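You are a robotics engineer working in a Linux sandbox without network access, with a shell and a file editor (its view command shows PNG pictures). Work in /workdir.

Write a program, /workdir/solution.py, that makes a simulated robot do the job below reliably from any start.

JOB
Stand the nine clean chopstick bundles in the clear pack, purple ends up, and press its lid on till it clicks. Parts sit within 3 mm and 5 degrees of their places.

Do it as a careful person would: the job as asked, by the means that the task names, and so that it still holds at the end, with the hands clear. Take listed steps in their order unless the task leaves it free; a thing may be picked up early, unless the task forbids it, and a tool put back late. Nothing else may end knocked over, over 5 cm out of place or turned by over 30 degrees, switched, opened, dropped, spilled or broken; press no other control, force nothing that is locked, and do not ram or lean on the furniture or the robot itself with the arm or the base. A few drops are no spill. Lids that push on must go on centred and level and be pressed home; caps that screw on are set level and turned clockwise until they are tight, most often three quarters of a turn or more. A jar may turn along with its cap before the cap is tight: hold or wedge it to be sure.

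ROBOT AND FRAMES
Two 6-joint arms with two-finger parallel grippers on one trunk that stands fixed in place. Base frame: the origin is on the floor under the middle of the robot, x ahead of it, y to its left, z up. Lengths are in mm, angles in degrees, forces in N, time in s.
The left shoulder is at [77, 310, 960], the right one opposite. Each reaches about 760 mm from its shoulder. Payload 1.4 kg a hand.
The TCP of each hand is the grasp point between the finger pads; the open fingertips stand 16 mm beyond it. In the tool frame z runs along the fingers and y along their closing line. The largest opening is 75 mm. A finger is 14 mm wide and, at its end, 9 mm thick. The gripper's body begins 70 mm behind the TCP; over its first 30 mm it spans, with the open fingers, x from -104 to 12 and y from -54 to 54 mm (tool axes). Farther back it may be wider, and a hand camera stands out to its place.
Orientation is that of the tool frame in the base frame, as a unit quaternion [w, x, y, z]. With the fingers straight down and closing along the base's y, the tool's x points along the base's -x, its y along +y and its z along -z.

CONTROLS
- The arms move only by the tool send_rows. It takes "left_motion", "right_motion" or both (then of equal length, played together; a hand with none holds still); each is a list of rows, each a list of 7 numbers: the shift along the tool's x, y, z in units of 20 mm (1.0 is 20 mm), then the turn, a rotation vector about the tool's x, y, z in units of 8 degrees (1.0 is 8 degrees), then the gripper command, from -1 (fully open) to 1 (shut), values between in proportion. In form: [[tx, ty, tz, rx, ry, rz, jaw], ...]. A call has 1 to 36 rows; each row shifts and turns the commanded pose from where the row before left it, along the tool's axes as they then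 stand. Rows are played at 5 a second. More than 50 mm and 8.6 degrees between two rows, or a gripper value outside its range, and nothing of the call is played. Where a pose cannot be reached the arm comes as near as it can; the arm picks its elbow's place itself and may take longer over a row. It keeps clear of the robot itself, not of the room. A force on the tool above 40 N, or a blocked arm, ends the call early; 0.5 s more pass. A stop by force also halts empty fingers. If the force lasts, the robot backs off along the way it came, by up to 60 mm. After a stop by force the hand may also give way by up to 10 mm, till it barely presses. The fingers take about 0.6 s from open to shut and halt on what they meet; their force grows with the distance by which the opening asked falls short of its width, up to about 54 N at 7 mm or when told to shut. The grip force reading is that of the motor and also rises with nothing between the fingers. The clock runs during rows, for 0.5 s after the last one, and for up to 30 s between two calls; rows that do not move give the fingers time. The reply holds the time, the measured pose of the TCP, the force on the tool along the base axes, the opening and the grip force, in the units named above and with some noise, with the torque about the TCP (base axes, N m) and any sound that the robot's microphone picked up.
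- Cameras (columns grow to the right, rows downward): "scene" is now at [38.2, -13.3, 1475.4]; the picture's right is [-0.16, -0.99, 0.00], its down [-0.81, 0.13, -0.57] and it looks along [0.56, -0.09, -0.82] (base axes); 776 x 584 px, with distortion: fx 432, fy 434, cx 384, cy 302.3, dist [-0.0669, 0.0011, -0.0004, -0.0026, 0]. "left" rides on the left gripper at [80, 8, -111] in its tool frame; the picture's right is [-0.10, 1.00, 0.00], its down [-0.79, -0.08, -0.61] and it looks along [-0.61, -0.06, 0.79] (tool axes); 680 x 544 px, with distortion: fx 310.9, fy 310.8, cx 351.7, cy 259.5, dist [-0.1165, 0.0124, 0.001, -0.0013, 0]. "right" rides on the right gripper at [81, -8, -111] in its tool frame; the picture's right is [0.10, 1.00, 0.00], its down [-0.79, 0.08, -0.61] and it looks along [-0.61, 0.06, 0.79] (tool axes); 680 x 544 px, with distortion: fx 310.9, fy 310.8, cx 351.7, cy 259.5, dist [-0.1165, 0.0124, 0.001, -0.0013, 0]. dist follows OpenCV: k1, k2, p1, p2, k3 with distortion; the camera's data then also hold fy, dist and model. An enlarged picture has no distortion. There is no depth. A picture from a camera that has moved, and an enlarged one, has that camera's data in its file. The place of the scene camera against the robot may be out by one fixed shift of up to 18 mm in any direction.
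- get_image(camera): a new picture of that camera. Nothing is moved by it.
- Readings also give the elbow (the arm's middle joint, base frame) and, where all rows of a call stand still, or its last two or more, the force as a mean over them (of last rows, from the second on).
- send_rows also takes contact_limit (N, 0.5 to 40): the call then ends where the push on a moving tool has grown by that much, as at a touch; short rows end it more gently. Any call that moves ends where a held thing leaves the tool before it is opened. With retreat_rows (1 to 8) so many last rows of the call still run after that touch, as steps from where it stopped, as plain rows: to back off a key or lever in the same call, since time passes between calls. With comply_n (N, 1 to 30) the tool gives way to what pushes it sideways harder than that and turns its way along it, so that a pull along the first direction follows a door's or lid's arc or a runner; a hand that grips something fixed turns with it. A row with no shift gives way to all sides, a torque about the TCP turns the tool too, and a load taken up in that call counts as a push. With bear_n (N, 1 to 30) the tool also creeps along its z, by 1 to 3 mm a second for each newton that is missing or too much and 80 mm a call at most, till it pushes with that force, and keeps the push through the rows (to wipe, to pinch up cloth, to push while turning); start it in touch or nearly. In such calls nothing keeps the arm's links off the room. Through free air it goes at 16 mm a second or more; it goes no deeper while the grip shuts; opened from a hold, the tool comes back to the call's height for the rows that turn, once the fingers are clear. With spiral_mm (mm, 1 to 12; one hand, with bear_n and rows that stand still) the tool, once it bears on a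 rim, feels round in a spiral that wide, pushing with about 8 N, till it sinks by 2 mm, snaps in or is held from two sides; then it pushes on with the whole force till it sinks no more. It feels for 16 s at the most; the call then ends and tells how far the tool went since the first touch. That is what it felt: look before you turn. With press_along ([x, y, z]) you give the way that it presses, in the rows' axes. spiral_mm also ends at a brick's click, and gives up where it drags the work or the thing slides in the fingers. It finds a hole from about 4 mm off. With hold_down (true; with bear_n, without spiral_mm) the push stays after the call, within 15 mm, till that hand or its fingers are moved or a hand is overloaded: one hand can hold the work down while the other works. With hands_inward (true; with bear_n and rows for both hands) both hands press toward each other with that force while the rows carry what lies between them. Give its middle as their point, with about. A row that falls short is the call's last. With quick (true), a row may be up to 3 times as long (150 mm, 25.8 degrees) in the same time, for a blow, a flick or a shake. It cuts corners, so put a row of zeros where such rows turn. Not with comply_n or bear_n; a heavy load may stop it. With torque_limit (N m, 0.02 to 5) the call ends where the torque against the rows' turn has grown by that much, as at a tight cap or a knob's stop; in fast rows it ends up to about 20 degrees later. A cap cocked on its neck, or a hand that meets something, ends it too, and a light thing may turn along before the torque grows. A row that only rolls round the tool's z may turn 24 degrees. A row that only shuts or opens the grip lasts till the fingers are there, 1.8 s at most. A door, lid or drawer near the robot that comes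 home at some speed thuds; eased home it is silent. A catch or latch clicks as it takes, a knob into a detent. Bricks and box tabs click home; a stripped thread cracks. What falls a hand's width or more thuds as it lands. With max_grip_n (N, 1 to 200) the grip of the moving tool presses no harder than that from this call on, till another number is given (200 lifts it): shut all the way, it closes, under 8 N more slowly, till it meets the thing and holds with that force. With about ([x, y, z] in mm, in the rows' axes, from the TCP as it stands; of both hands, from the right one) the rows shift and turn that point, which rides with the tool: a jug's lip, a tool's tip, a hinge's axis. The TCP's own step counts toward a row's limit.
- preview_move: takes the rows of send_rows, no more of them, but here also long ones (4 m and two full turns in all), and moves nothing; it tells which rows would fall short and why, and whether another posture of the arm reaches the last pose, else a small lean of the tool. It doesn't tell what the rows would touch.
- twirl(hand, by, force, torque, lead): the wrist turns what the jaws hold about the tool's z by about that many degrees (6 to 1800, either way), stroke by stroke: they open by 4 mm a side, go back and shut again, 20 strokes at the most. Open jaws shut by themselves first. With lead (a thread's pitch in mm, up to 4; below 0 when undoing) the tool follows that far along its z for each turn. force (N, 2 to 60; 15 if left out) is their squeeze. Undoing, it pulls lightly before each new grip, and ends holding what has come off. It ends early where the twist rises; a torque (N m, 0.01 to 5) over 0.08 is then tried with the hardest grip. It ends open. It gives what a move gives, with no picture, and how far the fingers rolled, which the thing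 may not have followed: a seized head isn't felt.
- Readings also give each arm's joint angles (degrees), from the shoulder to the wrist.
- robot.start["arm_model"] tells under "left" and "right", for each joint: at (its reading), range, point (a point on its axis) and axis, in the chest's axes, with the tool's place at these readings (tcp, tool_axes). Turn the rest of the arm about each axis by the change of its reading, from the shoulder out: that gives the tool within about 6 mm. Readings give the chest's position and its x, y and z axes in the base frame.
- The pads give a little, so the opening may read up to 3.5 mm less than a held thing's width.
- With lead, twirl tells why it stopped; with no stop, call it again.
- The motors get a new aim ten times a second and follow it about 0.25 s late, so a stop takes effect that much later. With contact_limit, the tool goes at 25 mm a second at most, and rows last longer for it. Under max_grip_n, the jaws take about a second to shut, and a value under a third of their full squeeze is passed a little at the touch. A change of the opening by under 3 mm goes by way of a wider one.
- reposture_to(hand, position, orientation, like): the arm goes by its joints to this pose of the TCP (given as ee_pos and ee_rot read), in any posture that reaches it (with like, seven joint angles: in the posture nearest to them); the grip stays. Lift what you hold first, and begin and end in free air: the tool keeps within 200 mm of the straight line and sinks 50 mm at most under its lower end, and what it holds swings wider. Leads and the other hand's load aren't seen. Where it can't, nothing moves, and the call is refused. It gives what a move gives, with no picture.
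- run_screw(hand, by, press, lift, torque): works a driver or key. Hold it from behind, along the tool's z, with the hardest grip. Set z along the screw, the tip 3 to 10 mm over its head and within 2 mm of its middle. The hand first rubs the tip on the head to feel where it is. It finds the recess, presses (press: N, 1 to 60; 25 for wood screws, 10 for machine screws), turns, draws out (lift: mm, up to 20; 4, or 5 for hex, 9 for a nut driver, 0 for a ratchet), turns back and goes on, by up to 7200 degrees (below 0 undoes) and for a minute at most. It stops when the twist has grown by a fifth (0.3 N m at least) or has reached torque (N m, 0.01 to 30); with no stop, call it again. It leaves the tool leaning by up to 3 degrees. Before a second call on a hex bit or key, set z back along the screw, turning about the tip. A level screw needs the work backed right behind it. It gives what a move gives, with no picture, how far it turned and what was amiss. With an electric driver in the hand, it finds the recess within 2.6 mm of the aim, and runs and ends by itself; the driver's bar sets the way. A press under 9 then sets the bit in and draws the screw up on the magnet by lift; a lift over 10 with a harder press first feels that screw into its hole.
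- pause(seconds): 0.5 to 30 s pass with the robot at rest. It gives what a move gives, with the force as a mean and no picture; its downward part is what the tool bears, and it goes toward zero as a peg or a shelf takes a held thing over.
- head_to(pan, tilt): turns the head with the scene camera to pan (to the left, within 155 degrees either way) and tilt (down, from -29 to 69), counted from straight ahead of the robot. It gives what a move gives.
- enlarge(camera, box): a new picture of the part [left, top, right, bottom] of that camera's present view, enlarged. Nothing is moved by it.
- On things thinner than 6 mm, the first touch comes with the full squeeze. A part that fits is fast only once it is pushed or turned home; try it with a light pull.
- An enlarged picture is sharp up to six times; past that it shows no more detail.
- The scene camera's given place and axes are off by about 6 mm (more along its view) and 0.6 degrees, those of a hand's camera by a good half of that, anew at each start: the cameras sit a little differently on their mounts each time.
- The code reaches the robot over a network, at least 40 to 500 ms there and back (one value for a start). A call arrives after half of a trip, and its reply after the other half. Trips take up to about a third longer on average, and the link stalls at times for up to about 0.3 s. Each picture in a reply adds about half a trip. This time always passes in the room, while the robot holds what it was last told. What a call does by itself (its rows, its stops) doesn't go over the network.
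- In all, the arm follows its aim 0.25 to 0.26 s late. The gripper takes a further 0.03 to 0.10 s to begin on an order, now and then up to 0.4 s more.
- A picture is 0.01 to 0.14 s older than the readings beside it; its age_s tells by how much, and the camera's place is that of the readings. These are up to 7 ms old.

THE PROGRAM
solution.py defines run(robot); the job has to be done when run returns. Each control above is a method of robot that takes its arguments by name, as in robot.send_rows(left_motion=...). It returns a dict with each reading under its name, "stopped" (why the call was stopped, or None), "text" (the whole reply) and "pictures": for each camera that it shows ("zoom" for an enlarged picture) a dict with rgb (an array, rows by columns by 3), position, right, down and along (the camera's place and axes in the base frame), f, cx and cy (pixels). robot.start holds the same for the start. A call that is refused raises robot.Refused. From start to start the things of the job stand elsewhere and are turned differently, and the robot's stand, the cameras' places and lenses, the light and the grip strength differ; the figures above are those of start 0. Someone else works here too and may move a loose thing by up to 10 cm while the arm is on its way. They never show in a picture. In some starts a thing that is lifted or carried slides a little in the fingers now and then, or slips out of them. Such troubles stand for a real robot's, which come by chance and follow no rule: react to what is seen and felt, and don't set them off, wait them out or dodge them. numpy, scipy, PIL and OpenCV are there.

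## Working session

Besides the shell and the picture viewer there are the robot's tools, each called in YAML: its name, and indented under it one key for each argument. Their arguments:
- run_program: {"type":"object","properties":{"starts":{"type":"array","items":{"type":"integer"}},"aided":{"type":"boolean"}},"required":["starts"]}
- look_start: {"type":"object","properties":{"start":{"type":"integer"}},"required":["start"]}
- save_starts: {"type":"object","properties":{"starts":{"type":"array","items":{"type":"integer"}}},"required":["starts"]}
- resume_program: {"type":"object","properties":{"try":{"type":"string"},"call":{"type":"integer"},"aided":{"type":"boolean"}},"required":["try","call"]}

Start 0 reads:
time: 0.0
left_ee_pos: [273.1, 447.2, 1016.9]
left_ee_rot: [-0.001, -0.002, 1.0, 0.005]
left_wrist_force: [0.4, -0.2, 0.1]
left_wrist_torque: [0.0, -0.02, 0.01]
left_gripper_width: 75.1
left_gripper_force: 0.1
left_joint angles: [-29.5, 5.5, 0.0, 90.4, 83.9, 90.5, -29.4]
left_elbow: [102.1, 320.7, 1223.8]
right_ee_pos: [250.2, -478.1, 1018.0]
right_ee_rot: [-0.002, 0.004, 1.0, -0.007]
right_wrist_force: [-0.2, -0.2, -0.2]
right_wrist_torque: [-0.02, -0.01, 0.0]
right_gripper_width: 74.7
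right_gripper_force: 0.0
right_joint angles: [-36.9, 5.0, 0.0, 90.7, 83.9, 90.8, -36.4]
right_elbow: [94.8, -326.4, 1221.8]
chest position: [-0.1, 0.0, 960.0]
chest axes: [[1.0, -0.0002, 0.0], [0.0002, 1.0, 0.0], [0.0, 0.0, 1.0]]
head pan, tilt: [-9.0, 55.4]
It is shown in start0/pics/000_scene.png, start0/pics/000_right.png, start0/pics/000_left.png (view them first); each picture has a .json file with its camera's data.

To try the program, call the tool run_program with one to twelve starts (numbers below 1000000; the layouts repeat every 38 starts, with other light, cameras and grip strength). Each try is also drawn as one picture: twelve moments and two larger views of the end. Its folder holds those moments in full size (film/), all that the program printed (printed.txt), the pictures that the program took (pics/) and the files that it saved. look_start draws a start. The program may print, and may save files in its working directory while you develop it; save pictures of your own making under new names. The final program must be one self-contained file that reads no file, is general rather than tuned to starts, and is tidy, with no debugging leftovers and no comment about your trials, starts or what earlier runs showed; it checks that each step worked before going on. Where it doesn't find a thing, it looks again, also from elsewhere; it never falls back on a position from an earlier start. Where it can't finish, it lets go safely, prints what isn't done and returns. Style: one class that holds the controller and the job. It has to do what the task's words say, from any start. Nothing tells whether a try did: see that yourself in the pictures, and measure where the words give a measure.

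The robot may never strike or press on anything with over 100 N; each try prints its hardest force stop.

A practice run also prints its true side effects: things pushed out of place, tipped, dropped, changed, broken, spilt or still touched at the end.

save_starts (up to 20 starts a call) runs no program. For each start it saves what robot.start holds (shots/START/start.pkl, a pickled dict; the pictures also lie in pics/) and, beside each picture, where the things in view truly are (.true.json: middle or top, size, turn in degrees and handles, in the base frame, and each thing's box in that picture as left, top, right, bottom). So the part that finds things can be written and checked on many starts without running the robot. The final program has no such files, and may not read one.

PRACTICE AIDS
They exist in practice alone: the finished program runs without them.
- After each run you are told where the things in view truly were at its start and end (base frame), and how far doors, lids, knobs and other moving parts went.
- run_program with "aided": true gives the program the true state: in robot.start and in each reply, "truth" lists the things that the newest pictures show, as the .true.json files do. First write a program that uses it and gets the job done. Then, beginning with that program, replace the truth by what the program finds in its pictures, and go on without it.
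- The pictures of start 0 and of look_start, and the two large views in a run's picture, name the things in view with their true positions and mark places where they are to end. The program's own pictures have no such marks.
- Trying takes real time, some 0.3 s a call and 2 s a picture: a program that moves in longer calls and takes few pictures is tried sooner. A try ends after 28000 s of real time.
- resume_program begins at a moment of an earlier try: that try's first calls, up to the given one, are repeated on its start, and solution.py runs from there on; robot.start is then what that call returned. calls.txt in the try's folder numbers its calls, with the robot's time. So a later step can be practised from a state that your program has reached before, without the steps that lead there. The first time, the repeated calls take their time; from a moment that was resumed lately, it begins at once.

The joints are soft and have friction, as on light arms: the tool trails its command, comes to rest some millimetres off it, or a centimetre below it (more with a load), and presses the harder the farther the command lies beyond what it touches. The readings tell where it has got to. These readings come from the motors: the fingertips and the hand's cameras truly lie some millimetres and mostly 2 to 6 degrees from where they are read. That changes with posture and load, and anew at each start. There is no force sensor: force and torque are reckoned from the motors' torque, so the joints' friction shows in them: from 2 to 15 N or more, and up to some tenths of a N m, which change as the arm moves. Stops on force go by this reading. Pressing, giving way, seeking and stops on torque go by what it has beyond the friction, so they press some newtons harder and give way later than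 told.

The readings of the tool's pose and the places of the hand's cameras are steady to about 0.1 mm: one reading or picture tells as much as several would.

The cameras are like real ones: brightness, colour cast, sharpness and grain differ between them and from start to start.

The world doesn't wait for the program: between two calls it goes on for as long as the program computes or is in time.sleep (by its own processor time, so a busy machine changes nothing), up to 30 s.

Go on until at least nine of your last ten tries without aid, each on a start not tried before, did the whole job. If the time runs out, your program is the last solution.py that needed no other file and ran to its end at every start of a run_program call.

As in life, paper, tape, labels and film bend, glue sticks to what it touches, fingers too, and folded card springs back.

```bash
cd /workdir; ls -laR . | head -50; for f in start0/pics/*.json; do echo $f; cat $f; echo; done; nproc; free -g; python3 -V; pip list 2>/dev/null
```

```text
.:
total 16
drwxr-xr-x  4 agent agent 4096 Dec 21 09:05 .
drwxr-xr-x 22 root  root  4096 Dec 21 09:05 ..
drwxr-xr-x  2 agent agent 4096 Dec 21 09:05 pics
drwxr-xr-x  3 agent agent 4096 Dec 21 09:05 start0

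./pics:
total 8
drwxr-xr-x 2 agent agent 4096 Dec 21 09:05 .
drwxr-xr-x 4 agent agent 4096 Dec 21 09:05 ..

./start0:
total 12
drwxr-xr-x 3 agent agent 4096 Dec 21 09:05 .
drwxr-xr-x 4 agent agent 4096 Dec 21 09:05 ..
drwxr-xr-x 2 agent agent 4096 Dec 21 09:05 pics

./start0/pics:
total 1548
drwxr-xr-x 2 agent agent   4096 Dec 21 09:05 .
drwxr-xr-x 3 agent agent   4096 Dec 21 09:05 ..
-rw-r--r-- 1 agent agent    272 Jan  1  1970 000_left.json
-rw-r--r-- 1 agent agent 485750 Jan  1  1970 000_left.png
-rw-r--r-- 1 agent agent    276 Jan  1  1970 000_right.json
-rw-r--r-- 1 agent agent 470463 Jan  1  1970 000_right.png
-rw-r--r-- 1 agent agent    274 Jan  1  1970 000_scene.json
-rw-r--r-- 1 agent agent 605632 Jan  1  1970 000_scene.png
start0/pics/000_left.json
{"position": [193.2, 454.1, 1127.0], "right": [0.0945, 0.9955, 0.0097], "down": [0.7879, -0.0806, 0.6106], "along": [0.6086, -0.05, -0.7919], "f": 310.9, "cx": 351.7, "cy": 259.5, "fy": 310.8, "dist": [-0.1165, 0.0124, 0.001, -0.0013, 0], "model": "radial", "age_s": 0.04}
start0/pics/000_right.json
{"position": [170.1, -484.0, 1128.8], "right": [-0.0895, 0.9959, -0.0144], "down": [0.7892, 0.0798, 0.6088], "along": [0.6074, 0.0431, -0.7932], "f": 310.9, "cx": 351.7, "cy": 259.5, "fy": 310.8, "dist": [-0.1165, 0.0124, 0.001, -0.0013, 0], "model": "radial", "age_s": 0.017}
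start0/pics/000_scene.json
{"position": [38.2, -13.3, 1475.4], "right": [-0.1568, -0.9876, 0.0], "down": [-0.813, 0.1291, -0.5677], "along": [0.5607, -0.089, -0.8232], "f": 432.0, "cx": 384.0, "cy": 302.3, "fy": 434.0, "dist": [-0.0669, 0.0011, -0.0004, -0.0026, 0], "model": "radial", "age_s": 0.042}
2
               total        used        free      shared  buff/cache   available
Mem:               3           0           3           0           0           3
Swap:              0           0           0
Python 3.13.15
```

View /workdir/start0/pics/000_scene.png

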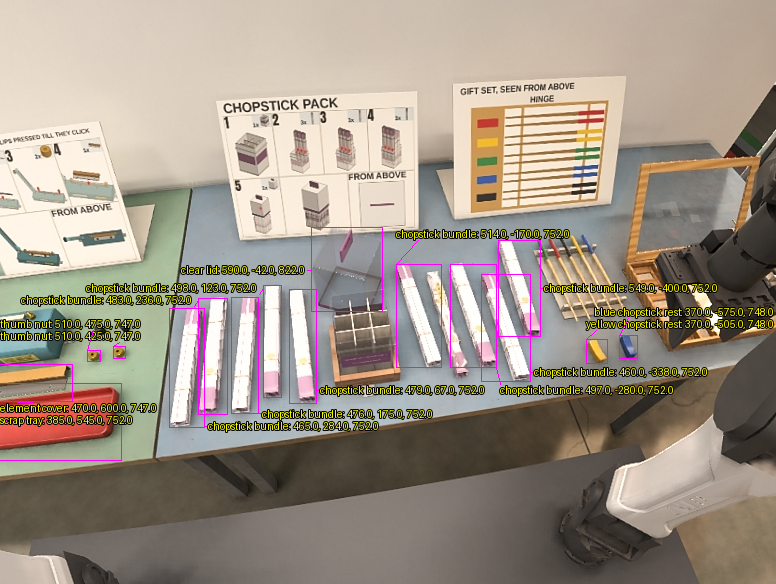

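View /workdir/start0/pics/000_right.png

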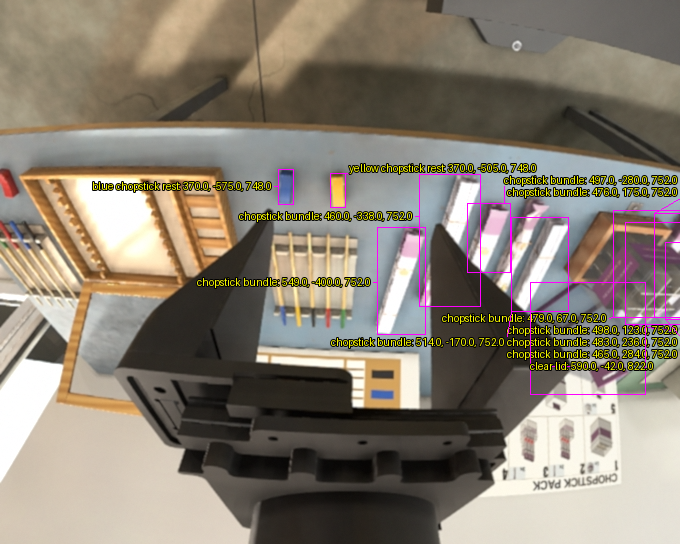

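View /workdir/start0/pics/000_left.png

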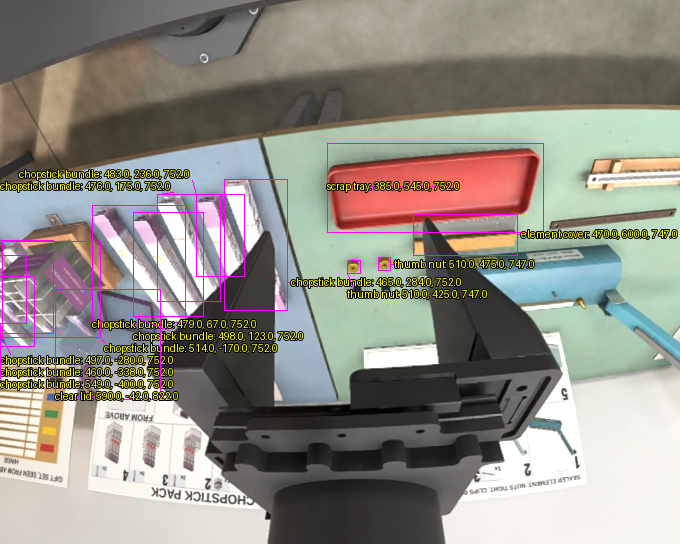

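save_starts:
  starts: [0,1,2,3,4,5,6,7,8,9,10,11,12,13,14,15,16,17,18,19]

```text
shots/0: start.pkl, pics/000_scene.true.json, pics/000_right.true.json, pics/000_left.true.json
shots/1: start.pkl, pics/000_scene.true.json, pics/000_right.true.json, pics/000_left.true.json
shots/2: start.pkl, pics/000_scene.true.json, pics/000_right.true.json, pics/000_left.true.json
shots/3: start.pkl, pics/000_scene.true.json, pics/000_right.true.json, pics/000_left.true.json
shots/4: start.pkl, pics/000_scene.true.json, pics/000_right.true.json, pics/000_left.true.json
shots/5: start.pkl, pics/000_scene.true.json, pics/000_right.true.json, pics/000_left.true.json
shots/6: start.pkl, pics/000_scene.true.json, pics/000_right.true.json, pics/000_left.true.json
shots/7: start.pkl, pics/000_scene.true.json, pics/000_right.true.json, pics/000_left.true.json
shots/8: start.pkl, pics/000_scene.true.json, pics/000_right.true.json, pics/000_left.true.json
shots/9: start.pkl, pics/000_scene.true.json, pics/000_right.true.json, pics/000_left.true.json
shots/10: start.pkl, pics/000_scene.true.json, pics/000_right.true.json, pics/000_left.true.json
shots/11: start.pkl, pics/000_scene.true.json, pics/000_right.true.json, pics/000_left.true.json
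shots/12: start.pkl, pics/000_scene.true.json, pics/000_right.true.json, pics/000_left.true.json
shots/13: start.pkl, pics/000_scene.true.json, pics/000_right.true.json, pics/000_left.true.json
shots/14: start.pkl, pics/000_scene.true.json, pics/000_right.true.json, pics/000_left.true.json
shots/15: start.pkl, pics/000_scene.true.json, pics/000_right.true.json, pics/000_left.true.json
shots/16: start.pkl, pics/000_scene.true.json, pics/000_right.true.json, pics/000_left.true.json
shots/17: start.pkl, pics/000_scene.true.json, pics/000_right.true.json, pics/000_left.true.json
shots/18: start.pkl, pics/000_scene.true.json, pics/000_right.true.json, pics/000_left.true.json
shots/19: start.pkl, pics/000_scene.true.json, pics/000_right.true.json, pics/000_left.true.json
```

```bash
cd /workdir; python3 -c "
import numpy, scipy, PIL, cv2
print(numpy.__version__, scipy.__version__, PIL.__version__, cv2.__version__)
"; python3 -c "import matplotlib" ; python3 -c "import sklearn"; python3 -c "import torch"; which gcc g++; ls -R shots | head -30
```

```text
2.3.5 1.16.1 12.3.0 4.12.0
shots:
0
1
10
11
12
13
14
15
16
17
18
19
2
3
4
5
6
7
8
9

shots/0:
pics
start.pkl

shots/0/pics:
000_left.json
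000_left.png
000_left.true.jsonTraceback (most recent call last):
  File "<string>", line 1, in <module>
    import matplotlib
ModuleNotFoundError: No module named 'matplotlib'
Traceback (most recent call last):
  File "<string>", line 1, in <module>
    import sklearn
ModuleNotFoundError: No module named 'sklearn'
Traceback (most recent call last):
  File "<string>", line 1, in <module>
    import torch
ModuleNotFoundError: No module named 'torch'
which: no gcc in (/usr/local/sbin:/usr/local/bin:/usr/sbin:/usr/bin:/sbin:/bin)
which: no g++ in (/usr/local/sbin:/usr/local/bin:/usr/sbin:/usr/bin:/sbin:/bin)
```

```bash
cd /workdir; cat shots/0/pics/000_scene.true.json; echo; python3 -c "
import pickle
s=pickle.load(open('shots/0/start.pkl','rb'))
for k,v in s.items():
    if k=='pictures':
        for c,p in v.items(): print(c,{a:(b if a!='rgb' else b.shape) for a,b in p.items()})
    else: print(k,':',v)
"
```

```text
{"time_s": 0.0, "things": [{"name": "chopstick bundle", "centre": [479.0, 67.0, 752.0], "size": [26.0, 25.0, 240.0], "yaw": -88.0, "tilt": 90, "foot_top_z": [740.0, 765.0], "box": [289, 289, 316, 403]}, {"name": "chopstick bundle", "centre": [498.0, 123.0, 752.0], "size": [26.0, 25.0, 240.0], "yaw": -91.0, "tilt": 90, "foot_top_z": [740.0, 765.0], "box": [263, 285, 281, 397]}, {"name": "chopstick bundle", "centre": [476.0, 175.0, 752.0], "size": [26.0, 25.0, 240.0], "yaw": -93.0, "tilt": 90, "foot_top_z": [740.0, 765.0], "box": [231, 297, 258, 413]}, {"name": "chopstick bundle", "centre": [483.0, 236.0, 752.0], "size": [26.0, 25.0, 240.0], "yaw": -91.0, "tilt": 90, "foot_top_z": [740.0, 765.0], "box": [198, 298, 227, 414]}, {"name": "chopstick bundle", "centre": [465.0, 284.0, 752.0], "size": [26.0, 25.0, 240.0], "yaw": -91.0, "tilt": 90, "foot_top_z": [740.0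, 765.0], "box": [169, 308, 204, 427]}, {"name": "chopstick bundle", "centre": [514.0, -170.0, 752.0], "size": [26.0, 25.0, 240.0], "yaw": -86.0, "tilt": 90, "foot_top_z": [740.0, 765.0], "box": [396, 264, 441, 367]}, {"name": "chopstick bundle", "centre": [497.0, -280.0, 752.0], "size": [26.0, 25.0, 240.0], "yaw": -89.0, "tilt": 90, "foot_top_z": [740.0, 765.0], "box": [450, 264, 496, 367]}, {"name": "chopstick bundle", "centre": [460.0, -338.0, 752.0], "size": [26.0, 25.0, 240.0], "yaw": -91.0, "tilt": 90, "foot_top_z": [740.0, 765.0], "box": [481, 274, 530, 381]}, {"name": "chopstick bundle", "centre": [549.0, -400.0, 752.0], "size": [26.0, 25.0, 240.0], "yaw": -94.0, "tilt": 90, "foot_top_z": [740.0, 765.0], "box": [498, 240, 540, 336]}, {"name": "clear lid", "centre": [590.0, -42.0, 822.0], "size": [104.0, 104.0, 165.0], "yaw": -27.0, "tilt": 0, "foot_top_z": [740.0, 905.0], "box": [311, 227, 382, 311]}, {"name": "yellow chopstick rest", "centre": [370.0, -505.0, 748.0], "size": [44.0, 16.0, 17.0], "yaw": 5.0, "tilt": 0, "foot_top_z": [740.0, 757.0], "box": [586, 339, 607, 363]}, {"name": "scrap tray", "centre": [385.0, 545.0, 752.0], "size": [270.0, 90.0, 25.0], "yaw": -90.0, "tilt": 0, "foot_top_z": [740.0, 765.0], "box": [-41, 383, 121, 460]}, {"name": "blue chopstick rest", "centre": [370.0, -575.0, 748.0], "size": [44.0, 16.0, 17.0], "yaw": -6.0, "tilt": 0, "foot_top_z": [740.0, 757.0], "box": [619, 335, 637, 358]}, {"name": "thumb nut", "centre": [510.0, 425.0, 747.0], "size": [19.0, 19.0, 15.0], "yaw": -90.0, "tilt": 0, "foot_top_z": [740.0, 755.0], "box": [113, 346, 125, 358]}, {"name": "thumb nut", "centre": [510.0, 475.0, 747.0], "size": [19.0, 19.0, 15.0], "yaw": -90.0, "tilt": 0, "foot_top_z": [740.0, 755.0], "box": [87, 350, 100, 361]}, {"name": "element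 cover", "centre": [470.0, 600.0, 747.0], "size": [156.0, 46.0, 15.0], "yaw": -90.0, "tilt": 0, "foot_top_z": [740.0, 755.0], "box": [-8, 364, 72, 401]}]}
stopped : None
text : time: 0.0
left_ee_pos: [273.1, 447.2, 1016.9]
left_ee_rot: [-0.001, -0.002, 1.0, 0.005]
left_wrist_force: [0.4, -0.2, 0.1]
left_wrist_torque: [0.0, -0.02, 0.01]
left_gripper_width: 75.1
left_gripper_force: 0.1
left_joint angles: [-29.5, 5.5, 0.0, 90.4, 83.9, 90.5, -29.4]
left_elbow: [102.1, 320.7, 1223.8]
right_ee_pos: [250.2, -478.1, 1018.0]
right_ee_rot: [-0.002, 0.004, 1.0, -0.007]
right_wrist_force: [-0.2, -0.2, -0.2]
right_wrist_torque: [-0.02, -0.01, 0.0]
right_gripper_width: 74.7
right_gripper_force: 0.0
right_joint angles: [-36.9, 5.0, 0.0, 90.7, 83.9, 90.8, -36.4]
right_elbow: [94.8, -326.4, 1221.8]
chest position: [-0.1, 0.0, 960.0]
chest axes: [[1.0, -0.0002, 0.0], [0.0002, 1.0, 0.0], [0.0, 0.0, 1.0]]
head pan, tilt: [-9.0, 55.4]
time : 0.0
left_ee_pos : [273.1, 447.2, 1016.9]
left_ee_rot : [-0.001, -0.002, 1.0, 0.005]
left_wrist_force : [0.4, -0.2, 0.1]
left_wrist_torque : [0.0, -0.02, 0.01]
left_gripper_width : 75.1
left_gripper_force : 0.1
left_joint angles : [-29.5, 5.5, 0.0, 90.4, 83.9, 90.5, -29.4]
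left_elbow : [102.1, 320.7, 1223.8]
right_ee_pos : [250.2, -478.1, 1018.0]
right_ee_rot : [-0.002, 0.004, 1.0, -0.007]
right_wrist_force : [-0.2, -0.2, -0.2]
right_wrist_torque : [-0.02, -0.01, 0.0]
right_gripper_width : 74.7
right_gripper_force : 0.0
right_joint angles : [-36.9, 5.0, 0.0, 90.7, 83.9, 90.8, -36.4]
right_elbow : [94.8, -326.4, 1221.8]
chest position : [-0.1, 0.0, 960.0]
chest axes : [[1.0, -0.0002, 0.0], [0.0002, 1.0, 0.0], [0.0, 0.0, 1.0]]
head pan, tilt : [-9.0, 55.4]
scene {'position': array([  38.2,  -13.3, 1475.4]), 'right': array([-0.1568, -0.9876,  0.    ]), 'down': array([-0.813 ,  0.1291, -0.5677]), 'along': array([ 0.5607, -0.089 , -0.8232]), 'f': 432.0, 'cx': 384.0, 'cy': 302.3, 'fy': 434.0, 'dist': array([-0.0669,  0.0011, -0.0004, -0.0026,  0.    ]), 'model': 'radial', 'age_s': 0.042, 'rgb': (584, 776, 3)}
right {'position': array([ 170.1, -484. , 1128.8]), 'right': array([-0.0895,  0.9959, -0.0144]), 'down': array([0.7892, 0.0798, 0.6088]), 'along': array([ 0.6074,  0.0431, -0.7932]), 'f': 310.9, 'cx': 351.7, 'cy': 259.5, 'fy': 310.8, 'dist': array([-0.1165,  0.0124,  0.001 , -0.0013,  0.    ]), 'model': 'radial', 'age_s': 0.017, 'rgb': (544, 680, 3)}
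left {'position': array([ 193.2,  454.1, 1127. ]), 'right': array([0.0945, 0.9955, 0.0097]), 'down': array([ 0.7879, -0.0806,  0.6106]), 'along': array([ 0.6086, -0.05  , -0.7919]), 'f': 310.9, 'cx': 351.7, 'cy': 259.5, 'fy': 310.8, 'dist': array([-0.1165,  0.0124,  0.001 , -0.0013,  0.    ]), 'model': 'radial', 'age_s': 0.04, 'rgb': (544, 680, 3)}
arm_model : {'left': {'at': [-29.54, 5.53, 0.0, 90.38, 83.87, 90.53, -29.36], 'range': [[-148.0, 173.0], [-88.0, 118.0], [0.0, 0.0], [2.0, 175.0], [-88.0, 88.0], [2.0, 178.0], [-118.0, 118.0]], 'point': [[60.0, 300.0, -40.9], [77.4, 309.8, 0.0], [77.4, 309.8, 0.0], [99.5, 322.4, 262.8], [316.9, 445.6, 297.2], [351.5, 465.2, 223.4], [317.1, 446.1, 187.9]], 'axis': [[0.0, 0.0, -1.0], [-0.4931, 0.87, 0.0], [0.0, 0.0, 0.0], [-0.4931, 0.87, 0.0], [-0.4931, 0.87, 0.0], [0.87, 0.4931, 0.0038], [0.0012, -0.0099, 1.0]], 'slides': [False, False, False, False, False, False, False], 'tcp': [273.0, 447.3, 57.0], 'tool_axes': [[-1.0, -0.0031, 0.0012], [-0.0031, 0.9999, 0.0099], [-0.0012, 0.0099, -1.0]]}, 'right': {'at': [-36.88, 5.03, 0.0, 90.72, 83.9, 90.77, -36.43], 'range': [[-148.0, 173.0], [-88.0, 118.0], [0.0, 0.0], [2.0, 175.0], [-88.0, 88.0], [2.0, 178.0], [-118.0, 118.0]], 'point': [[60.0, -300.0, -40.9], [76.0, -312.0, 0.0], [76.0, -312.0, 0.0], [94.5, -325.9, 263.0], [294.3, -475.8, 298.2], [326.3, -499.7, 224.4], [294.6, -476.6, 188.9]], 'axis': [[0.0, 0.0, 1.0], [0.6001, 0.7999, 0.0], [0.0, 0.0, 0.0], [0.6001, 0.7999, 0.0], [0.6001, 0.7999, 0.0], [-0.7999, 0.6001, -0.0062], [-0.0032, -0.0145, -0.9999]], 'slides': [False, False, False, False, False, False, False], 'tcp': [250.2, -478.1, 58.0], 'tool_axes': [[-1.0, 0.0078, 0.0031], [0.0077, 0.9999, -0.0145], [-0.0032, -0.0145, -0.9999]]}}
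```

save_starts:
  starts: [20,21,22,23,24,25,26,27,28,29,30,31,32,33,34,35,36,37]

```text
shots/20: start.pkl, pics/000_scene.true.json, pics/000_right.true.json, pics/000_left.true.json
shots/21: start.pkl, pics/000_scene.true.json, pics/000_right.true.json, pics/000_left.true.json
shots/22: start.pkl, pics/000_scene.true.json, pics/000_right.true.json, pics/000_left.true.json
shots/23: start.pkl, pics/000_scene.true.json, pics/000_right.true.json, pics/000_left.true.json
shots/24: start.pkl, pics/000_scene.true.json, pics/000_right.true.json, pics/000_left.true.json
shots/25: start.pkl, pics/000_scene.true.json, pics/000_right.true.json, pics/000_left.true.json
shots/26: start.pkl, pics/000_scene.true.json, pics/000_right.true.json, pics/000_left.true.json
shots/27: start.pkl, pics/000_scene.true.json, pics/000_right.true.json, pics/000_left.true.json
shots/28: start.pkl, pics/000_scene.true.json, pics/000_right.true.json, pics/000_left.true.json
shots/29: start.pkl, pics/000_scene.true.json, pics/000_right.true.json, pics/000_left.true.json
shots/30: start.pkl, pics/000_scene.true.json, pics/000_right.true.json, pics/000_left.true.json
shots/31: start.pkl, pics/000_scene.true.json, pics/000_right.true.json, pics/000_left.true.json
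shots/32: start.pkl, pics/000_scene.true.json, pics/000_right.true.json, pics/000_left.true.json
shots/33: start.pkl, pics/000_scene.true.json, pics/000_right.true.json, pics/000_left.true.json
shots/34: start.pkl, pics/000_scene.true.json, pics/000_right.true.json, pics/000_left.true.json
shots/35: start.pkl, pics/000_scene.true.json, pics/000_right.true.json, pics/000_left.true.json
shots/36: start.pkl, pics/000_scene.true.json, pics/000_right.true.json, pics/000_left.true.json
shots/37: start.pkl, pics/000_scene.true.json, pics/000_right.true.json, pics/000_left.true.json
```

```bash
cd /workdir; python3 -c "
import json,pickle
for i in range(38):
    t=json.load(open(f'shots/{i}/pics/000_scene.true.json'))['things']
    s=pickle.load(open(f'shots/{i}/start.pkl','rb'))
    print(i,s['head pan, tilt'],s['chest position'],s['left_ee_pos'],s['right_ee_pos'])
    print('   ',[(int(x['centre'][0]),int(x['centre'][1]),int(x['yaw'])) for x in t if x['name']=='chopstick bundle'])
    print('   ',[(x['name'],x['centre'],x['size'],x['yaw']) for x in t if x['name']!='chopstick bundle' and ('lid' in x['name'] or 'pack' in x['name'] or 'bundle' in x['name'] or 'box' in x['name'])])
"
python3 -c "
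from PIL import Image
im=Image.open('/workdir/shots/0/pics/000_scene.png').crop((150,80,570,440)).resize((1470,1260),Image.LANCZOS); im.save('/workdir/pics/z.png')"
```

```text
0 [-9.0, 55.4] [-0.1, 0.0, 960.0] [273.1, 447.2, 1016.9] [250.2, -478.1, 1018.0]
    [(479, 67, -88), (498, 123, -91), (476, 175, -93), (483, 236, -91), (465, 284, -91), (514, -170, -86), (497, -280, -89), (460, -338, -91), (549, -400, -94)]
    [('clear lid', [590.0, -42.0, 822.0], [104.0, 104.0, 165.0], -27.0)]
1 [-13.4, 57.0] [0.1, 0.0, 960.1] [305.6, 300.1, 1025.1] [319.0, -231.5, 1022.7]
    [(514, -39, -81), (435, 22, -91), (412, 87, -91), (453, 136, -91), (424, 192, -89), (420, -269, -87), (444, -379, -89), (449, -439, -91), (467, -511, -96)]
    [('clear lid', [575.0, -170.0, 822.0], [104.0, 104.0, 165.0], 98.0), ('clear pack', [385.0, -150.0, 818.0], [103.0, 103.0, 140.0], -90.0), ('spoilt bundle', [433.0, -324.0, 752.0], [26.0, 25.0, 240.0], -89.0)]
2 [2.4, 51.6] [-0.3, 0.0, 960.1] [259.8, 469.3, 1018.3] [266.1, -456.8, 1017.5]
    [(546, 103, -87), (518, 173, -94), (533, 232, -92), (500, 297, -91), (480, 348, -89), (446, -110, -93), (518, -234, -88), (482, -283, -90), (503, -376, -86)]
    [('clear lid', [593.0, 11.0, 822.0], [104.0, 104.0, 165.0], 86.0)]
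3 [-8.5, 56.3] [0.1, -0.1, 960.0] [257.0, 465.3, 1016.1] [265.0, -456.8, 1016.2]
    [(508, 107, -88), (557, 165, -95), (502, 228, -92), (554, 279, -91), (517, 333, -95), (532, -124, -93), (528, -227, -93), (566, -284, -94), (490, -369, -75)]
    [('clear lid', [656.0, 8.0, 822.0], [104.0, 104.0, 165.0], -98.0)]
4 [9.5, 52.2] [0.1, -0.1, 960.1] [236.0, 488.2, 1019.7] [280.4, -432.0, 1014.8]
    [(491, 170, -87), (548, 223, -88), (485, 283, -90), (504, 340, -89), (453, 398, -89), (505, -73, -87), (490, -178, -89), (576, -232, -89), (502, -319, -74)]
    [('clear lid', [666.0, 59.0, 822.0], [104.0, 104.0, 165.0], 16.0)]
5 [-15.7, 52.0] [0.1, 0.1, 959.7] [287.7, 426.3, 1017.9] [293.8, -156.8, 1019.7]
    [(518, 13, -85), (467, 76, -89), (474, 126, -90), (493, 186, -92), (474, 242, -89), (468, -224, -88), (513, -338, -90), (467, -385, -92), (505, -450, -90)]
    [('clear lid', [658.0, -124.0, 822.0], [104.0, 104.0, 165.0], 83.0), ('clear pack', [435.0, -100.0, 818.0], [103.0, 103.0, 140.0], -90.0), ('spoilt bundle', [483.0, -274.0, 752.0], [26.0, 25.0, 240.0], -89.0)]
6 [2.5, 52.2] [0.1, 0.1, 960.1] [238.3, 490.2, 1017.5] [284.3, -432.4, 1012.7]
    [(445, 174, -92), (435, 222, -91), (465, 272, -93), (418, 327, -89), (472, 386, -85), (387, -46, -88), (475, -175, -88), (532, -231, -90), (547, -301, -95)]
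    [('clear lid', [601.0, 39.0, 822.0], [104.0, 104.0, 165.0], -58.0)]
7 [15.2, 47.2] [0.1, 0.1, 959.9] [241.8, 487.4, 1017.3] [281.3, -436.9, 1016.7]
    [(549, 172, -87), (532, 225, -89), (560, 282, -93), (523, 341, -93), (524, 392, -89), (564, -72, -87), (545, -179, -89), (534, -235, -90), (583, -313, -85)]
    [('clear lid', [643.0, 23.0, 822.0], [104.0, 104.0, 165.0], 178.0)]
8 [-18.9, 62.8] [-0.1, 0.0, 960.0] [264.2, 71.8, 1019.3] [301.6, -252.3, 1018.8]
    [(411, 18, -94), (394, 79, -89), (374, 132, -92), (401, 186, -94), (370, 244, -90), (445, -199, -86), (394, -329, -89), (369, -383, -89), (395, -464, -86)]
    [('clear lid', [506.0, -81.0, 822.0], [104.0, 104.0, 165.0], -101.0), ('clear pack', [335.0, -100.0, 818.0], [103.0, 103.0, 140.0], -90.0), ('spoilt bundle', [383.0, -274.0, 752.0], [26.0, 25.0, 240.0], -89.0)]
9 [-9.1, 56.6] [0.1, 0.1, 960.2] [242.7, 485.9, 1016.9] [279.9, -438.2, 1017.1]
    [(517, 162, -96), (598, 228, -91), (525, 277, -89), (520, 338, -89), (530, 394, -88), (538, -52, -98), (523, -180, -87), (520, -239, -91), (542, -336, -85)]
    [('clear lid', [703.0, 52.0, 822.0], [104.0, 104.0, 165.0], 4.0)]
10 [-8.5, 61.9] [-0.0, -0.1, 960.1] [272.4, 448.7, 1016.9] [252.4, -476.6, 1017.4]
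    [(497, 61, -90), (496, 116, -94), (467, 184, -89), (483, 236, -91), (455, 294, -89), (532, -156, -92), (592, -283, -93), (541, -336, -89), (534, -399, -98)]
    [('clear lid', [585.0, -40.0, 822.0], [104.0, 104.0, 165.0], 26.0)]
11 [-20.9, 53.1] [-0.0, -0.1, 960.1] [274.4, 445.0, 1016.8] [248.9, -479.9, 1017.0]
    [(486, 55, -86), (462, 119, -93), (485, 185, -89), (483, 236, -91), (509, 285, -89), (477, -166, -86), (495, -279, -89), (509, -334, -91), (489, -436, -95)]
    [('clear lid', [636.0, -58.0, 822.0], [104.0, 104.0, 165.0], 164.0)]
12 [-23.5, 61.1] [0.1, -0.1, 959.9] [303.1, 297.4, 1018.2] [313.8, -237.7, 1018.9]
    [(383, -63, -88), (520, 9, -101), (424, 76, -90), (442, 141, -87), (424, 192, -89), (418, -262, -87), (444, -379, -89), (492, -434, -92), (390, -516, -91)]
    [('clear lid', [619.0, -139.0, 822.0], [104.0, 104.0, 165.0], -98.0), ('clear pack', [385.0, -150.0, 818.0], [103.0, 103.0, 140.0], -90.0), ('spoilt bundle', [433.0, -324.0, 752.0], [26.0, 25.0, 240.0], -89.0)]
13 [-11.0, 47.0] [-0.1, 0.0, 960.2] [286.6, 429.7, 1017.1] [235.9, -497.7, 1018.0]
    [(558, 14, -84), (535, 72, -91), (503, 134, -91), (551, 186, -87), (536, 241, -90), (526, -203, -88), (556, -325, -90), (585, -391, -91), (513, -468, -83)]
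    [('clear lid', [651.0, -88.0, 822.0], [104.0, 104.0, 165.0], -89.0)]
14 [-20.3, 59.9] [-0.1, -0.0, 960.1] [299.0, 402.6, 1017.1] [322.5, -226.9, 1019.0]
    [(519, -33, -86), (487, 30, -90), (450, 77, -91), (489, 138, -92), (474, 192, -89), (496, -267, -89), (497, -380, -85), (482, -433, -90), (481, -512, -81)]
    [('clear lid', [631.0, -156.0, 822.0], [104.0, 104.0, 165.0], -66.0), ('clear pack', [435.0, -150.0, 818.0], [103.0, 103.0, 140.0], -90.0), ('spoilt bundle', [483.0, -324.0, 752.0], [26.0, 25.0, 240.0], -89.0)]
15 [-8.9, 56.3] [-0.0, 0.0, 960.0] [288.6, 421.7, 1015.4] [229.0, -497.4, 1017.6]
    [(456, 10, -95), (485, 67, -90), (435, 127, -84), (477, 189, -91), (461, 239, -90), (494, -218, -95), (507, -331, -94), (472, -384, -92), (449, -468, -78)]
    [('clear lid', [615.0, -109.0, 822.0], [104.0, 104.0, 165.0], 19.0)]
16 [2.9, 55.0] [0.1, -0.0, 960.0] [274.6, 445.4, 1016.7] [246.6, -476.2, 1017.0]
    [(421, 72, -88), (404, 126, -92), (364, 183, -94), (362, 239, -93), (383, 297, -89), (390, -161, -95), (462, -274, -92), (382, -333, -90), (436, -422, -83)]
    [('clear lid', [506.0, -48.0, 822.0], [104.0, 104.0, 165.0], -89.0)]
17 [9.2, 62.2] [0.0, -0.0, 959.9] [258.7, 469.7, 1017.1] [267.4, -455.6, 1016.5]
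    [(563, 121, -86), (550, 172, -90), (529, 231, -90), (520, 292, -89), (524, 342, -89), (532, -113, -95), (550, -232, -86), (532, -285, -89), (558, -365, -79)]
    [('clear lid', [670.0, 7.0, 822.0], [104.0, 104.0, 165.0], 133.0)]
18 [-22.7, 57.7] [0.1, -0.1, 960.0] [287.4, 425.3, 1015.5] [231.9, -496.8, 1017.9]
    [(521, 12, -91), (498, 73, -86), (474, 126, -90), (464, 181, -95), (484, 238, -91), (475, -211, -82), (464, -330, -91), (455, -384, -92), (531, -465, -105)]
    [('clear lid', [599.0, -84.0, 822.0], [104.0, 104.0, 165.0], 163.0)]
19 [-4.7, 60.0] [0.0, 0.1, 959.8] [274.4, 445.9, 1016.5] [300.3, -143.5, 1019.0]
    [(477, 66, -92), (471, 118, -88), (469, 174, -87), (425, 225, -89), (400, 294, -88), (466, -171, -93), (435, -273, -90), (437, -334, -93), (449, -415, -96)]
    [('clear lid', [561.0, -44.0, 822.0], [104.0, 104.0, 165.0], 118.0), ('clear pack', [385.0, -50.0, 818.0], [103.0, 103.0, 140.0], -90.0), ('spoilt bundle', [433.0, -224.0, 752.0], [26.0, 25.0, 240.0], -89.0)]
20 [-13.6, 57.0] [-0.2, 0.0, 959.9] [285.7, 423.9, 1017.7] [320.6, -229.9, 1019.1]
    [(552, 8, -86), (472, 78, -91), (441, 138, -90), (495, 184, -91), (520, 236, -87), (476, -228, -89), (584, -331, -91), (482, -383, -90), (459, -472, -91)]
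    [('clear lid', [694.0, -112.0, 822.0], [104.0, 104.0, 165.0], 90.0), ('clear pack', [435.0, -100.0, 818.0], [103.0, 103.0, 140.0], -90.0), ('spoilt bundle', [483.0, -274.0, 752.0], [26.0, 25.0, 240.0], -89.0)]
21 [-2.4, 52.9] [-0.0, -0.1, 960.0] [283.9, 428.1, 1014.7] [234.8, -492.9, 1016.7]
    [(522, 12, -90), (514, 62, -90), (546, 141, -90), (659, 187, -92), (487, 236, -89), (530, -220, -91), (549, -331, -89), (545, -380, -88), (514, -456, -89)]
    [('clear lid', [686.0, -97.0, 822.0], [104.0, 104.0, 165.0], -33.0)]
22 [-1.0, 50.6] [-0.1, -0.0, 960.2] [274.3, 444.1, 1016.5] [249.6, -480.1, 1016.2]
    [(455, 40, -91), (449, 110, -99), (448, 182, -86), (475, 246, -90), (474, 292, -89), (474, -158, -95), (491, -279, -90), (508, -328, -87), (475, -415, -99)]
    [('clear lid', [683.0, -49.0, 822.0], [104.0, 104.0, 165.0], -151.0)]
23 [-0.4, 57.7] [-0.1, 0.1, 960.0] [320.9, 228.7, 1018.8] [286.6, -428.0, 1015.8]
    [(433, 175, -91), (435, 222, -91), (425, 287, -91), (433, 336, -91), (471, 382, -91), (473, -44, -87), (491, -176, -87), (426, -226, -89), (385, -286, -87)]
    [('clear lid', [553.0, 74.0, 822.0], [104.0, 104.0, 165.0], -1.0), ('clear pack', [385.0, 50.0, 818.0], [103.0, 103.0, 140.0], -90.0)]
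24 [-10.5, 58.7] [-0.2, -0.0, 959.8] [287.4, 424.1, 1016.0] [230.8, -495.7, 1017.1]
    [(477, 25, -90), (485, 72, -91), (450, 118, -90), (492, 181, -85), (474, 242, -89), (505, -211, -88), (553, -329, -91), (474, -377, -88), (535, -477, -81)]
    [('clear lid', [652.0, -92.0, 822.0], [104.0, 104.0, 165.0], -56.0)]
25 [-15.9, 58.1] [0.1, 0.2, 959.8] [306.1, 300.0, 1019.2] [299.5, -256.1, 1019.0]
    [(498, -40, -87), (448, 20, -90), (490, 74, -95), (486, 142, -90), (481, 197, -88), (470, -267, -87), (464, -381, -91), (527, -434, -91), (522, -526, -80)]
    [('clear lid', [624.0, -160.0, 822.0], [104.0, 104.0, 165.0], -106.0), ('clear pack', [435.0, -150.0, 818.0], [103.0, 103.0, 140.0], -90.0), ('spoilt bundle', [483.0, -324.0, 752.0], [26.0, 25.0, 240.0], -89.0)]
26 [-12.6, 48.2] [-0.1, 0.1, 960.1] [286.4, 425.6, 1014.4] [232.2, -493.3, 1018.1]
    [(554, 5, -97), (565, 83, -91), (524, 126, -90), (517, 184, -88), (526, 242, -89), (539, -217, -91), (593, -328, -93), (548, -386, -89), (486, -490, -82)]
    [('clear lid', [656.0, -110.0, 822.0], [104.0, 104.0, 165.0], -152.0)]
27 [-4.2, 61.0] [-0.0, -0.1, 960.1] [255.5, 97.6, 1018.8] [299.8, -145.0, 1018.9]
    [(394, 48, -93), (371, 115, -92), (357, 183, -91), (383, 236, -91), (374, 292, -89), (359, -156, -80), (409, -285, -87), (382, -333, -90), (379, -406, -89)]
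    [('clear lid', [471.0, -51.0, 822.0], [104.0, 104.0, 165.0], -87.0), ('clear pack', [335.0, -50.0, 818.0], [103.0, 103.0, 140.0], -90.0), ('spoilt bundle', [383.0, -224.0, 752.0], [26.0, 25.0, 240.0], -89.0)]
28 [-22.4, 55.7] [0.0, 0.0, 960.0] [301.2, 399.7, 1016.7] [283.2, -274.3, 1018.6]
    [(442, -37, -89), (424, 19, -85), (443, 83, -89), (419, 131, -90), (409, 187, -87), (437, -247, -84), (456, -380, -93), (432, -433, -90), (548, -497, -85)]
    [('clear lid', [521.0, -135.0, 822.0], [104.0, 104.0, 165.0], -168.0), ('clear pack', [385.0, -150.0, 818.0], [103.0, 103.0, 140.0], -90.0), ('spoilt bundle', [433.0, -324.0, 752.0], [26.0, 25.0, 240.0], -89.0)]
29 [2.4, 58.7] [-0.2, -0.1, 959.9] [286.9, 427.4, 1018.0] [234.9, -491.8, 1018.1]
    [(552, 8, -93), (533, 74, -89), (518, 130, -90), (523, 197, -90), (524, 242, -89), (557, -215, -94), (544, -329, -89), (532, -383, -90), (586, -476, -75)]
    [('clear lid', [688.0, -104.0, 822.0], [104.0, 104.0, 165.0], -104.0)]
30 [-1.8, 64.7] [0.0, 0.1, 960.0] [285.7, 428.3, 1016.3] [234.0, -492.7, 1020.9]
    [(466, 19, -95), (485, 72, -91), (504, 126, -91), (483, 186, -91), (453, 237, -88), (479, -213, -93), (516, -321, -89), (468, -371, -88), (473, -417, -90)]
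    [('clear lid', [648.0, -91.0, 822.0], [104.0, 104.0, 165.0], -178.0)]
31 [-2.7, 58.6] [-0.1, -0.1, 960.0] [302.0, 143.5, 1019.2] [265.6, -456.2, 1017.1]
    [(505, 109, -86), (486, 175, -92), (502, 228, -90), (439, 283, -96), (453, 339, -91), (464, -120, -86), (460, -234, -87), (498, -291, -90), (465, -367, -96)]
    [('clear lid', [613.0, -10.0, 822.0], [104.0, 104.0, 165.0], 125.0), ('clear pack', [435.0, 0.0, 818.0], [103.0, 103.0, 140.0], -90.0)]
32 [5.4, 47.3] [-0.0, 0.1, 960.0] [239.8, 486.6, 1018.5] [281.3, -434.7, 1015.8]
    [(592, 164, -87), (557, 216, -91), (483, 281, -88), (507, 336, -87), (500, 393, -88), (561, -50, -81), (514, -173, -90), (561, -229, -90), (515, -310, -74)]
    [('clear lid', [662.0, 59.0, 822.0], [104.0, 104.0, 165.0], -97.0)]
33 [-12.5, 51.7] [-0.0, -0.1, 959.7] [304.1, 299.6, 1018.0] [214.3, -507.3, 1018.0]
    [(571, -32, -96), (532, 31, -91), (525, 85, -93), (533, 136, -91), (535, 187, -93), (615, -263, -93), (572, -385, -93), (532, -433, -90), (563, -527, -84)]
    [('clear lid', [649.0, -140.0, 822.0], [104.0, 104.0, 165.0], -110.0)]
34 [-7.4, 60.8] [-0.1, 0.1, 960.0] [289.6, 422.6, 1015.9] [316.2, -233.9, 1018.8]
    [(475, 2, -90), (477, 55, -93), (475, 138, -90), (383, 190, -93), (424, 242, -89), (498, -215, -93), (385, -338, -90), (421, -380, -90), (499, -448, -83)]
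    [('clear lid', [550.0, -118.0, 822.0], [104.0, 104.0, 165.0], 96.0), ('clear pack', [385.0, -100.0, 818.0], [103.0, 103.0, 140.0], -90.0), ('spoilt bundle', [433.0, -274.0, 752.0], [26.0, 25.0, 240.0], -89.0)]
35 [2.3, 57.2] [0.2, -0.2, 959.9] [288.5, 167.4, 1019.1] [303.6, -139.3, 1019.2]
    [(453, 121, -93), (453, 179, -90), (409, 230, -92), (441, 282, -91), (432, 336, -92), (400, -105, -92), (397, -228, -88), (415, -278, -91), (510, -330, -90)]
    [('clear lid', [606.0, 14.0, 822.0], [104.0, 104.0, 165.0], -100.0), ('clear pack', [385.0, 0.0, 818.0], [103.0, 103.0, 140.0], -90.0), ('spoilt bundle', [433.0, -174.0, 752.0], [26.0, 25.0, 240.0], -89.0)]
36 [-7.1, 55.6] [0.1, 0.1, 960.0] [287.8, 425.7, 1015.8] [292.0, -159.8, 1019.2]
    [(445, 10, -83), (485, 72, -91), (499, 132, -94), (483, 186, -91), (474, 242, -89), (475, -211, -92), (505, -334, -87), (482, -383, -90), (539, -460, -96)]
    [('clear lid', [665.0, -99.0, 822.0], [104.0, 104.0, 165.0], 15.0), ('clear pack', [435.0, -100.0, 818.0], [103.0, 103.0, 140.0], -90.0), ('spoilt bundle', [483.0, -274.0, 752.0], [26.0, 25.0, 240.0], -89.0)]
37 [2.5, 59.3] [0.2, 0.0, 960.0] [315.7, 234.9, 1018.7] [260.4, -78.1, 1019.2]
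    [(395, 154, -94), (457, 228, -91), (404, 280, -86), (433, 336, -91), (507, 394, -90), (396, -38, -93), (444, -179, -89), (432, -233, -90), (394, -319, -108)]
    [('clear lid', [623.0, 48.0, 822.0], [104.0, 104.0, 165.0], 14.0), ('clear pack', [385.0, 50.0, 818.0], [103.0, 103.0, 140.0], -90.0), ('spoilt bundle', [433.0, -124.0, 752.0], [26.0, 25.0, 240.0], -89.0)]
```

View /workdir/pics/z.png

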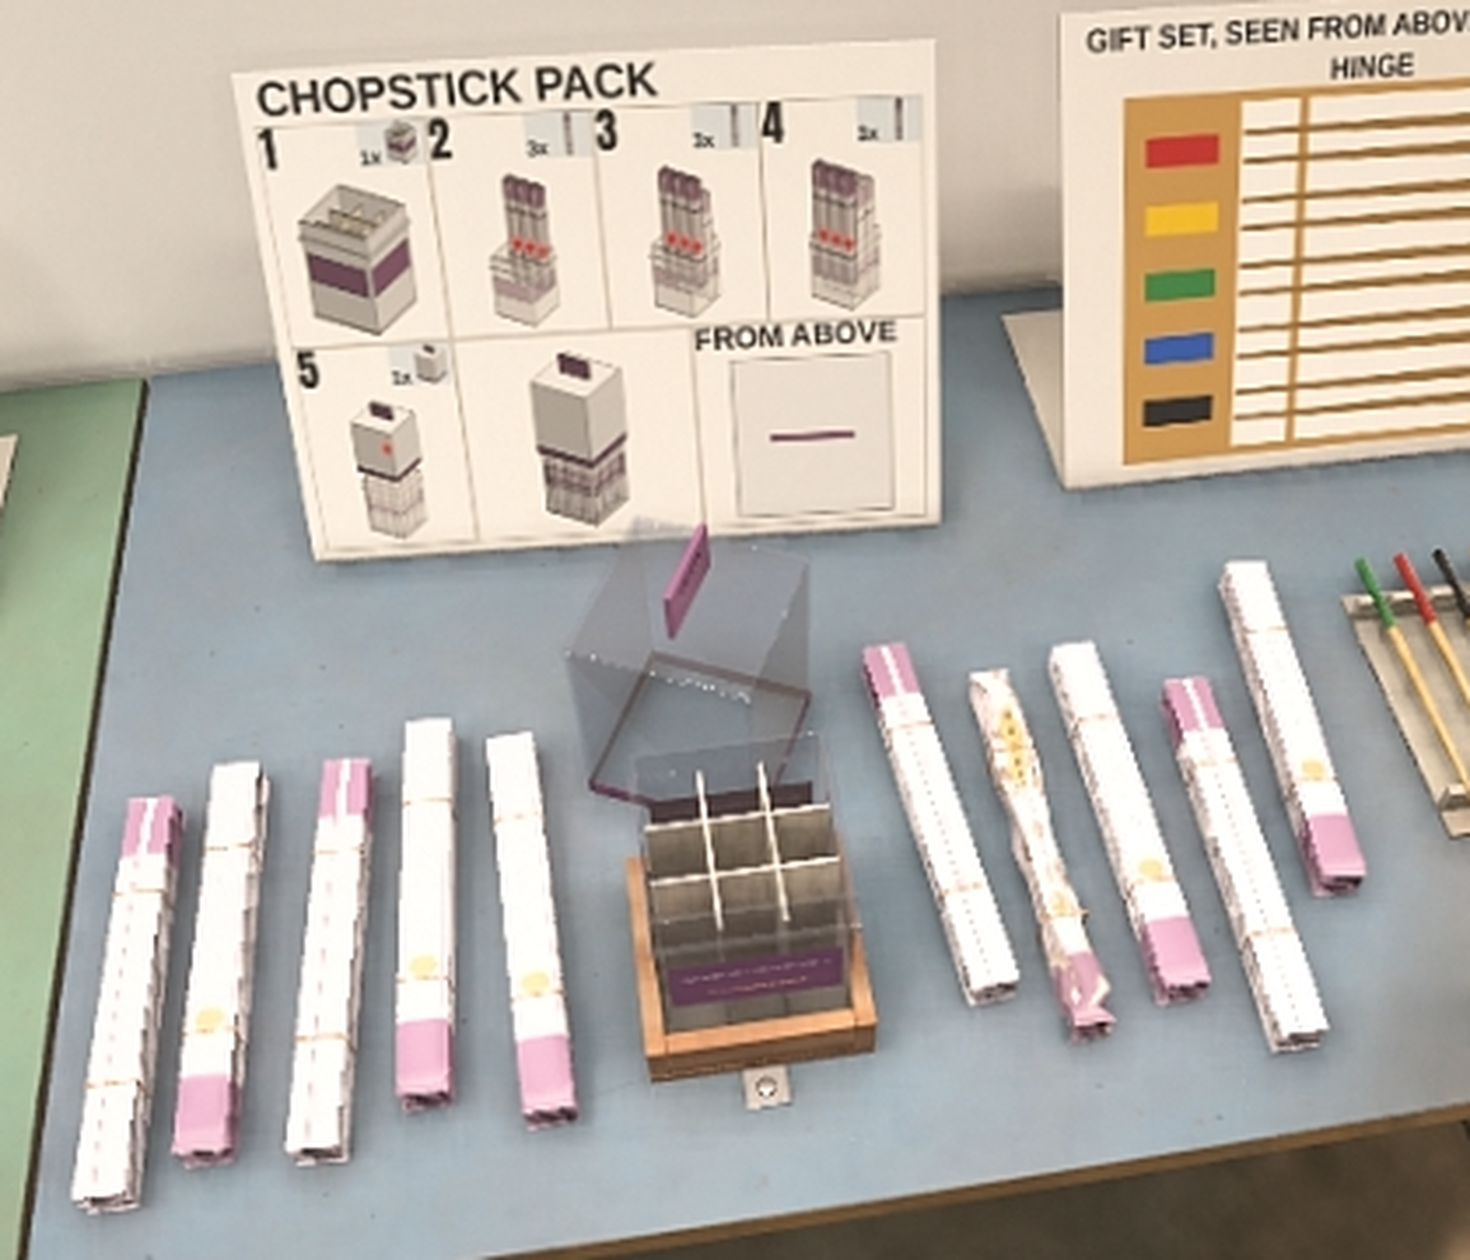

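```bash
cd /workdir; cat > solution.py <<'E'
def run(robot):
    r=robot.get_image(camera="scene")
    print(r['text'])
    print(r.get('truth'))
    for box in ([210,85,430,250],[300,220,420,310],[310,280,420,400],[390,240,550,390],[160,270,330,440], [215,170,345,250],[280,105,420,180]):
        r=robot.enlarge(camera="scene",box=box)
        print(r['text'])
        print({k:{a:(b if a!='rgb' else b.shape) for a,b in p.items()} for k,p in r['pictures'].items()})
        print(r.get('truth'))
E
```

```text
(no output)
```

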